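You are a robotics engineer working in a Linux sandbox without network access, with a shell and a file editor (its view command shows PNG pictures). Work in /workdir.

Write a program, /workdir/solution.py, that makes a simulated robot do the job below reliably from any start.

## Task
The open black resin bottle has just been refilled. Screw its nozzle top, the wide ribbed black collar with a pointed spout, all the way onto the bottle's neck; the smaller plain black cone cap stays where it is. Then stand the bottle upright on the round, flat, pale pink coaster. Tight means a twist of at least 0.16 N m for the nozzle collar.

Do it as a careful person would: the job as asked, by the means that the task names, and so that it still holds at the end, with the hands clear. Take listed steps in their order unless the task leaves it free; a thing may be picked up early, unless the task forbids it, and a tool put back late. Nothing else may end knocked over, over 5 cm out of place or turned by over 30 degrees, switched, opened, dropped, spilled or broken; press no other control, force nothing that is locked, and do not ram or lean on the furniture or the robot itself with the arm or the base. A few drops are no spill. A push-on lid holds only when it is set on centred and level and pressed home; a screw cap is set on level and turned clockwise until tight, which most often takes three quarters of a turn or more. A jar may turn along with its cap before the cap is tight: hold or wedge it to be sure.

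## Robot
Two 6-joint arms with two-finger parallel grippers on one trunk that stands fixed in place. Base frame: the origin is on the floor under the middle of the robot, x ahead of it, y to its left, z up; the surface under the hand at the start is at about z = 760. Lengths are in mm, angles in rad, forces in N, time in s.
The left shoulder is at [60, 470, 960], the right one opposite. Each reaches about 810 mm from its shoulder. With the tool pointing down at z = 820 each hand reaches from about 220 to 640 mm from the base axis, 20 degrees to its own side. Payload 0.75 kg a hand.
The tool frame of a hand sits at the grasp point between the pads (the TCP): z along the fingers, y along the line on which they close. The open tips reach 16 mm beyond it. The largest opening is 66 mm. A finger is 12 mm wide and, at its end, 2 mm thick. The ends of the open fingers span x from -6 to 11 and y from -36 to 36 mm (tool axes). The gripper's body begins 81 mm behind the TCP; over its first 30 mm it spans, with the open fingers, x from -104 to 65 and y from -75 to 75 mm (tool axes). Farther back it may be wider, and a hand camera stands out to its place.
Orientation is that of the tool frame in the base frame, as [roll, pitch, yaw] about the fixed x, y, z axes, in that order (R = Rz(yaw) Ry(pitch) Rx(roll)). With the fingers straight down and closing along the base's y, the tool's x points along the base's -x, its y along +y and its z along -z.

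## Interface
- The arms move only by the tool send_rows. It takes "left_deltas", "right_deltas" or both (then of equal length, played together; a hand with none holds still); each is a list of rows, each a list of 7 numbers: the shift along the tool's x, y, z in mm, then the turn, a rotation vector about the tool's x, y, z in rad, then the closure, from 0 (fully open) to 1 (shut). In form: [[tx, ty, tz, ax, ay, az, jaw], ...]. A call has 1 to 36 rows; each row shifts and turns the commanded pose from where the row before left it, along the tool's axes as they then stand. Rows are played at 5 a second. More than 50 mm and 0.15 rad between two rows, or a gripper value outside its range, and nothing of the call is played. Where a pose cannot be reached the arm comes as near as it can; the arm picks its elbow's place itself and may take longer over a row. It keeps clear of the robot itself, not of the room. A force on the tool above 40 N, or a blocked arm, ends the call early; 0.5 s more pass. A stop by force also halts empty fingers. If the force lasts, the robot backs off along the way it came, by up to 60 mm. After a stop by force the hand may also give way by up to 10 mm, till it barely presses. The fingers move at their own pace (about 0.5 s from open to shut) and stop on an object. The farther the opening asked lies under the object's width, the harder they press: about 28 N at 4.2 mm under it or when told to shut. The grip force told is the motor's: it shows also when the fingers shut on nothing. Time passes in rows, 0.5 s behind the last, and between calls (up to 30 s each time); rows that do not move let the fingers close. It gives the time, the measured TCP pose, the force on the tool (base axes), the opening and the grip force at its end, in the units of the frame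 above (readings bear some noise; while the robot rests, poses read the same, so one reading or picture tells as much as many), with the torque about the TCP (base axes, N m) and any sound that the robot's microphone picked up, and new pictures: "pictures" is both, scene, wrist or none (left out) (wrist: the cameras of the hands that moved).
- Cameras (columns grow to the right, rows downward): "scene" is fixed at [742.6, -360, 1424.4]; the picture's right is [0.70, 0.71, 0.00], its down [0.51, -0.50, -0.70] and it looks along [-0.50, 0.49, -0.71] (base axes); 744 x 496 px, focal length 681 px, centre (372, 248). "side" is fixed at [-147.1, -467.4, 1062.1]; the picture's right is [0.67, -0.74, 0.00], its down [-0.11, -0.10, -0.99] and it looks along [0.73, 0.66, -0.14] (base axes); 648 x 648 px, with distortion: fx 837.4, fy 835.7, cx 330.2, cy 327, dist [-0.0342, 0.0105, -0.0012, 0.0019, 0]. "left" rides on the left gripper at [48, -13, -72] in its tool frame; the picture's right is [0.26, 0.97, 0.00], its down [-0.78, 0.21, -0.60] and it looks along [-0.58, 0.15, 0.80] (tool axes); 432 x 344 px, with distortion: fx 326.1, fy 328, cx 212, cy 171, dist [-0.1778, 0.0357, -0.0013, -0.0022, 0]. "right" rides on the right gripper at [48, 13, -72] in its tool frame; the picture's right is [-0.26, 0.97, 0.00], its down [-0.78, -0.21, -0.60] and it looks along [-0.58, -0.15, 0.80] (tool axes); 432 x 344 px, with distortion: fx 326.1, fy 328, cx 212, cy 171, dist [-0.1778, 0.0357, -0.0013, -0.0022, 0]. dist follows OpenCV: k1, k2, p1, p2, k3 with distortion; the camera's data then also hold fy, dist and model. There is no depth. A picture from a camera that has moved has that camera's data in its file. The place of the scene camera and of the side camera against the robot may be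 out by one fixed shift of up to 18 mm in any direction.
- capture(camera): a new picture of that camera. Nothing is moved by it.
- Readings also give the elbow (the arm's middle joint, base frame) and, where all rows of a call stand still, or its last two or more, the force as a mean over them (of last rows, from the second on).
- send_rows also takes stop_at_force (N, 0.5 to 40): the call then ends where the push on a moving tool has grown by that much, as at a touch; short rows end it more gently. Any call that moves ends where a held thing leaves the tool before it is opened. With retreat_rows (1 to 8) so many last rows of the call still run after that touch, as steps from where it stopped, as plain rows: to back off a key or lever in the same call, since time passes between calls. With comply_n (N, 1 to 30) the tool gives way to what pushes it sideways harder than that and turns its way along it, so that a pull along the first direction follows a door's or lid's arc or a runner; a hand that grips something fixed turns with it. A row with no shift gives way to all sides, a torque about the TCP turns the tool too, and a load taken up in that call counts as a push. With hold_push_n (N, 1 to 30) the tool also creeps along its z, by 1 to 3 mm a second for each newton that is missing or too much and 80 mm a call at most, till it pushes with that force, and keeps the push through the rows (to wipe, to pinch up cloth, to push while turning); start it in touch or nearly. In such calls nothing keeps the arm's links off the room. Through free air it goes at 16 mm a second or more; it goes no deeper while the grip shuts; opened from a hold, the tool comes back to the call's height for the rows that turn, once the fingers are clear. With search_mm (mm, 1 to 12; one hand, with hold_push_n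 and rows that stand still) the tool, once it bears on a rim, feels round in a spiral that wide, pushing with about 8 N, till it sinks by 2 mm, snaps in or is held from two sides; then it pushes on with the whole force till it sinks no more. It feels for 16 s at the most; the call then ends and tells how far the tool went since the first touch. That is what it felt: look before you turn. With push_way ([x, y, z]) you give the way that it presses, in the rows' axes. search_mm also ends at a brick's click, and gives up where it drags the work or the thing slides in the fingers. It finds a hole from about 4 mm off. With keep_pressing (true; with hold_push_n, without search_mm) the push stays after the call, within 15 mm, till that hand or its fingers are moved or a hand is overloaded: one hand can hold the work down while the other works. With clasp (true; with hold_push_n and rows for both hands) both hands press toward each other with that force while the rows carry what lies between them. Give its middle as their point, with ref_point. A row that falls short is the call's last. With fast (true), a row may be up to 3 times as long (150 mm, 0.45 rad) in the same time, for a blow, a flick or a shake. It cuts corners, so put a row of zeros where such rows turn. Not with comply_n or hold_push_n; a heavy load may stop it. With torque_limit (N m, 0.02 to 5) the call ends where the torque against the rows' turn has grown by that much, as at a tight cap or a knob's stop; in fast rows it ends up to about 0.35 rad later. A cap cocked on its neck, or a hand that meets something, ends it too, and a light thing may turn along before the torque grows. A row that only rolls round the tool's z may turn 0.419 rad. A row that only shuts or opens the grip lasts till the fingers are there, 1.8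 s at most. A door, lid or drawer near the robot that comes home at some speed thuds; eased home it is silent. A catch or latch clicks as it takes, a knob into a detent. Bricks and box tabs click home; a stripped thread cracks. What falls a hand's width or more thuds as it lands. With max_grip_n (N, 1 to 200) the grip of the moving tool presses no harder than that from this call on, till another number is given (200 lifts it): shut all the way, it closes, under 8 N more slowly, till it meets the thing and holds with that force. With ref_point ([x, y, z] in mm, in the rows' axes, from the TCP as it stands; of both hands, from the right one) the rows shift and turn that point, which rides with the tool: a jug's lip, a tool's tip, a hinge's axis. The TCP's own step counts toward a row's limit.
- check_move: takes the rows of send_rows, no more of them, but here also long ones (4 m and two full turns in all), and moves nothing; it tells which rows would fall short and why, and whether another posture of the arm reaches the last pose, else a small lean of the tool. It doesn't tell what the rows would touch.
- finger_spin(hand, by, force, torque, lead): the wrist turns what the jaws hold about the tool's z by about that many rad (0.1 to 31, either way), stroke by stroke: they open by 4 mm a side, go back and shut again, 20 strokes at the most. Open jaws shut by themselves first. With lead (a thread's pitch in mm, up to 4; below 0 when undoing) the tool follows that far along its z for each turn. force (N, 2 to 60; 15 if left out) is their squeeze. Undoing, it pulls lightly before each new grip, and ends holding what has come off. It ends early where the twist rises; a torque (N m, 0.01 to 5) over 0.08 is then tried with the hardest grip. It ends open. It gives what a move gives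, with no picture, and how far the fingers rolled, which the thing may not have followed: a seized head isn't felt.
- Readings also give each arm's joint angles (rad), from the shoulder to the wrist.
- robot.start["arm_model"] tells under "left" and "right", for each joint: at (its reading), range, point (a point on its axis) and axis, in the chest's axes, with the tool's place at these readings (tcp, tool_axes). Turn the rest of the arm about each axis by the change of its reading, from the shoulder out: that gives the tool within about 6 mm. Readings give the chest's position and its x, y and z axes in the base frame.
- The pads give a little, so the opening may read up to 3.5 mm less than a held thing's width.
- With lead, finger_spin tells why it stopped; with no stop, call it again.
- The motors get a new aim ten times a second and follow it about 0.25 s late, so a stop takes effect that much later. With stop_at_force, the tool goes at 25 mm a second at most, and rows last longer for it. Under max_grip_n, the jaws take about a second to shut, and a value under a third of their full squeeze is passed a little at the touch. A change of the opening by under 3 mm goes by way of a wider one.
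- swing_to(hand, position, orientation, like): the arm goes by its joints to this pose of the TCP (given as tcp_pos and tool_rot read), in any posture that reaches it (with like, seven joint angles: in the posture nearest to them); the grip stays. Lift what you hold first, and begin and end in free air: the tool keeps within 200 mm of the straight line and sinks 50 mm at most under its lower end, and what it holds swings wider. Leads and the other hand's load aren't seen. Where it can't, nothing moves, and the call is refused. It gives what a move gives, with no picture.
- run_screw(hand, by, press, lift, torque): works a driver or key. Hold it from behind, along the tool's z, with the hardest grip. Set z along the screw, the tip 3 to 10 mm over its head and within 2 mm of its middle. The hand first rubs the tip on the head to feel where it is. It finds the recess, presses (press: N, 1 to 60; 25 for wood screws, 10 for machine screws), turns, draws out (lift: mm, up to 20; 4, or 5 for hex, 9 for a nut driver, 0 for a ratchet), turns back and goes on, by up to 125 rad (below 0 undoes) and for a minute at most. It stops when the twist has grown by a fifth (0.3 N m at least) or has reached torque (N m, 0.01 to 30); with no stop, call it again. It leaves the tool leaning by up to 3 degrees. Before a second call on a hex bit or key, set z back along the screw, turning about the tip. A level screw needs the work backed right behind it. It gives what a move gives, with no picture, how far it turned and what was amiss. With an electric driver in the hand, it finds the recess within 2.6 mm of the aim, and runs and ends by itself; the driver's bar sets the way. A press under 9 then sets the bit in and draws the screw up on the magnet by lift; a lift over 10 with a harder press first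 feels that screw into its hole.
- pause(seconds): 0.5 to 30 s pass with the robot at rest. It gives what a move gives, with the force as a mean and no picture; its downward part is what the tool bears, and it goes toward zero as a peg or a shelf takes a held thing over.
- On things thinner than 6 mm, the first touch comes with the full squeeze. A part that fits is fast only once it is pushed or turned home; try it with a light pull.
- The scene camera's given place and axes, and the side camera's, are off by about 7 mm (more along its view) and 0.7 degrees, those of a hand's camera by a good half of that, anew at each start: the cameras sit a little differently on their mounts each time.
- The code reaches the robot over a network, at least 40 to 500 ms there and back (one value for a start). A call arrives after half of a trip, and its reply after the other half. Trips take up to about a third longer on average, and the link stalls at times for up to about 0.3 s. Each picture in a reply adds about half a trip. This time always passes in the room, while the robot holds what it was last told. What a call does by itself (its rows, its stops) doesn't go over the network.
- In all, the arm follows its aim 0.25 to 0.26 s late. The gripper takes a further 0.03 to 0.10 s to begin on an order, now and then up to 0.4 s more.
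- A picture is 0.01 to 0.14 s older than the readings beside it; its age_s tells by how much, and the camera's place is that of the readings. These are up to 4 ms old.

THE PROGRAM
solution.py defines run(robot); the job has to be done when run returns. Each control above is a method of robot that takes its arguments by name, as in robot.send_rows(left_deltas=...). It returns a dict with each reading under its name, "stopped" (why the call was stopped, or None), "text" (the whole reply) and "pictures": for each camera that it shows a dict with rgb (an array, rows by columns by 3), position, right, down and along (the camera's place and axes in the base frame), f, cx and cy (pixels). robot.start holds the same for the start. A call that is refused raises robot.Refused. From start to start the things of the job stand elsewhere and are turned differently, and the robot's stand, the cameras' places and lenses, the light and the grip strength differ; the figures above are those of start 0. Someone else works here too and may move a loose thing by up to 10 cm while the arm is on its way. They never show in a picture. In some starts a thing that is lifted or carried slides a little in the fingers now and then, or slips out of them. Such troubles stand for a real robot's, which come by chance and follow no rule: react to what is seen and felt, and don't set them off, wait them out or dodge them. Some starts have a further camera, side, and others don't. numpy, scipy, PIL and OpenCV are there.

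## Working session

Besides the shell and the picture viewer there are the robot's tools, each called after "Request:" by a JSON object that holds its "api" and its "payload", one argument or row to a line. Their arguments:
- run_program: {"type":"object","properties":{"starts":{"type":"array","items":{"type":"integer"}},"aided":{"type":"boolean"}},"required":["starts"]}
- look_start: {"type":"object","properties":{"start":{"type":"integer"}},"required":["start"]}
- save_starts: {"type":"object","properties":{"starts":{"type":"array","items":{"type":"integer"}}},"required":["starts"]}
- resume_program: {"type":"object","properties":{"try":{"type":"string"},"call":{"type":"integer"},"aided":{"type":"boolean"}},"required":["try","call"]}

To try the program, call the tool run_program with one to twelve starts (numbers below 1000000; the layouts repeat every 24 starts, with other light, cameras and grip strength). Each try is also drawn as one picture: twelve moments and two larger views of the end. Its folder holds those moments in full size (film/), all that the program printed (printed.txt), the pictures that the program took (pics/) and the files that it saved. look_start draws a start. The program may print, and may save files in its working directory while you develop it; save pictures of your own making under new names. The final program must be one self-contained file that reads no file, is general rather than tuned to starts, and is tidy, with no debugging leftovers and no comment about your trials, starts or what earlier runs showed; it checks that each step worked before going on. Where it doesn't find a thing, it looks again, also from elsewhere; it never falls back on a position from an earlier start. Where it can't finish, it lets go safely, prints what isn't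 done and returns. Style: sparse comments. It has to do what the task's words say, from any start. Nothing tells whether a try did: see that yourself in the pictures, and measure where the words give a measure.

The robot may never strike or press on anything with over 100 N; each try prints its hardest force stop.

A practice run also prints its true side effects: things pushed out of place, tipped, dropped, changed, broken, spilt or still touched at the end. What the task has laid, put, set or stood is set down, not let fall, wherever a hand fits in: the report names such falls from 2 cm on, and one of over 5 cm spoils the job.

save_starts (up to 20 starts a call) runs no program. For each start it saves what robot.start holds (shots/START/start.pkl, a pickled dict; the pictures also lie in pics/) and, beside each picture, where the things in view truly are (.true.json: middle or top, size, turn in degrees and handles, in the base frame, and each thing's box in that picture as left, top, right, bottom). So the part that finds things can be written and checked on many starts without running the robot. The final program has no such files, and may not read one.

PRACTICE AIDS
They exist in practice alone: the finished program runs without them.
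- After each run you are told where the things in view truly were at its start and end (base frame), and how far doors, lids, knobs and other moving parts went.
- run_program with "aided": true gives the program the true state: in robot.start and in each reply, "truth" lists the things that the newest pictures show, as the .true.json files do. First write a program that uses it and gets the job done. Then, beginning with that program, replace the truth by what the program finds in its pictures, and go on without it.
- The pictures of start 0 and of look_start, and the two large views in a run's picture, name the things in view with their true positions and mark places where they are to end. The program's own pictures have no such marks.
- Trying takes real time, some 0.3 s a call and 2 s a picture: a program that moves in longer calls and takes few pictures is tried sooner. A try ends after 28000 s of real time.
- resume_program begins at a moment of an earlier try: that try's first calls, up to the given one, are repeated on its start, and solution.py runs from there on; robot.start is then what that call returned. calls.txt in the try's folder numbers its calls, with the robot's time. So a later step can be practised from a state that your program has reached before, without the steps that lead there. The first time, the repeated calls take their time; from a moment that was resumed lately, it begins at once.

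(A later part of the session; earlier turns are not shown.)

View /workdir/runs/033_start428977/film.png

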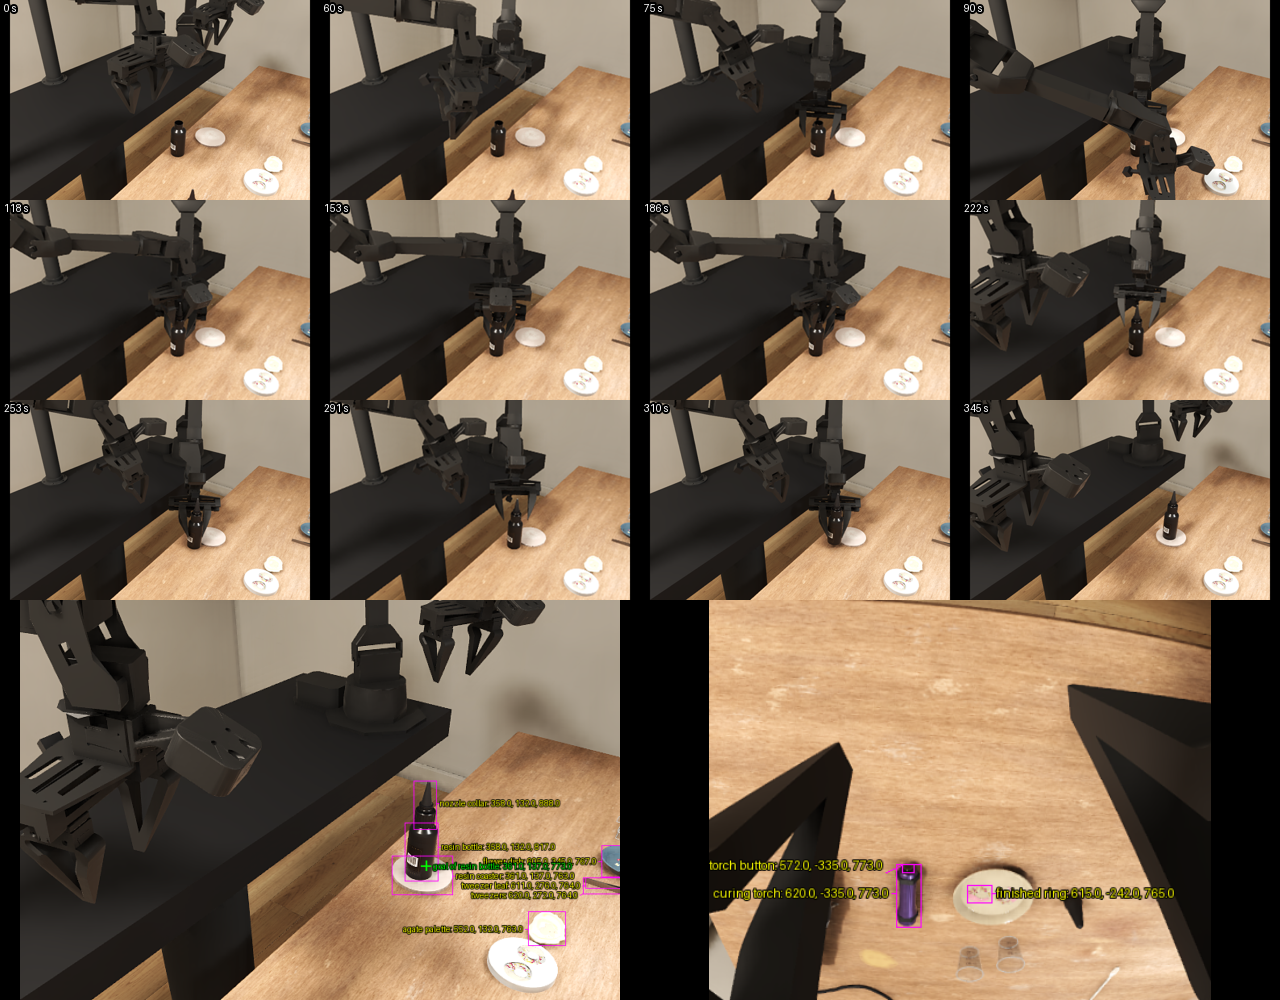

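```bash
cd /workdir && md5sum solution.py && head -12 solution.py && tail -18 solution.py
```

```text
b74a6771b18d19da2ef59f4ab041c1e7  solution.py
"""Screws the nozzle top onto the resin bottle and stands the bottle on the coaster.

The wood grain of the bench ties all pictures together, which calibrates arms and cameras.
Things are located by fitting their outlines. One hand holds the bottle, the other screws.
"""
from contextlib import suppress

import cv2
import numpy as np
from scipy import ndimage
from scipy.spatial import cKDTree
from scipy.spatial.transform import Rotation
        return " and ".join(screwing + ["standing the bottle on the coaster"])


def run(robot):
    job = Job(robot)
    for _ in range(12):
        try:
            if job.bench.bare is None:
                job.bench.calibrate()
            else:
                job.look_again()
            job.work()
            print("The nozzle top is tight and the bottle stands on the coaster.")
            return
        except job.troubles as trouble:
            print(f"Letting go, as {trouble}.")
            job.let_go()
    print(f"Not done: {job.undone()}.")
```

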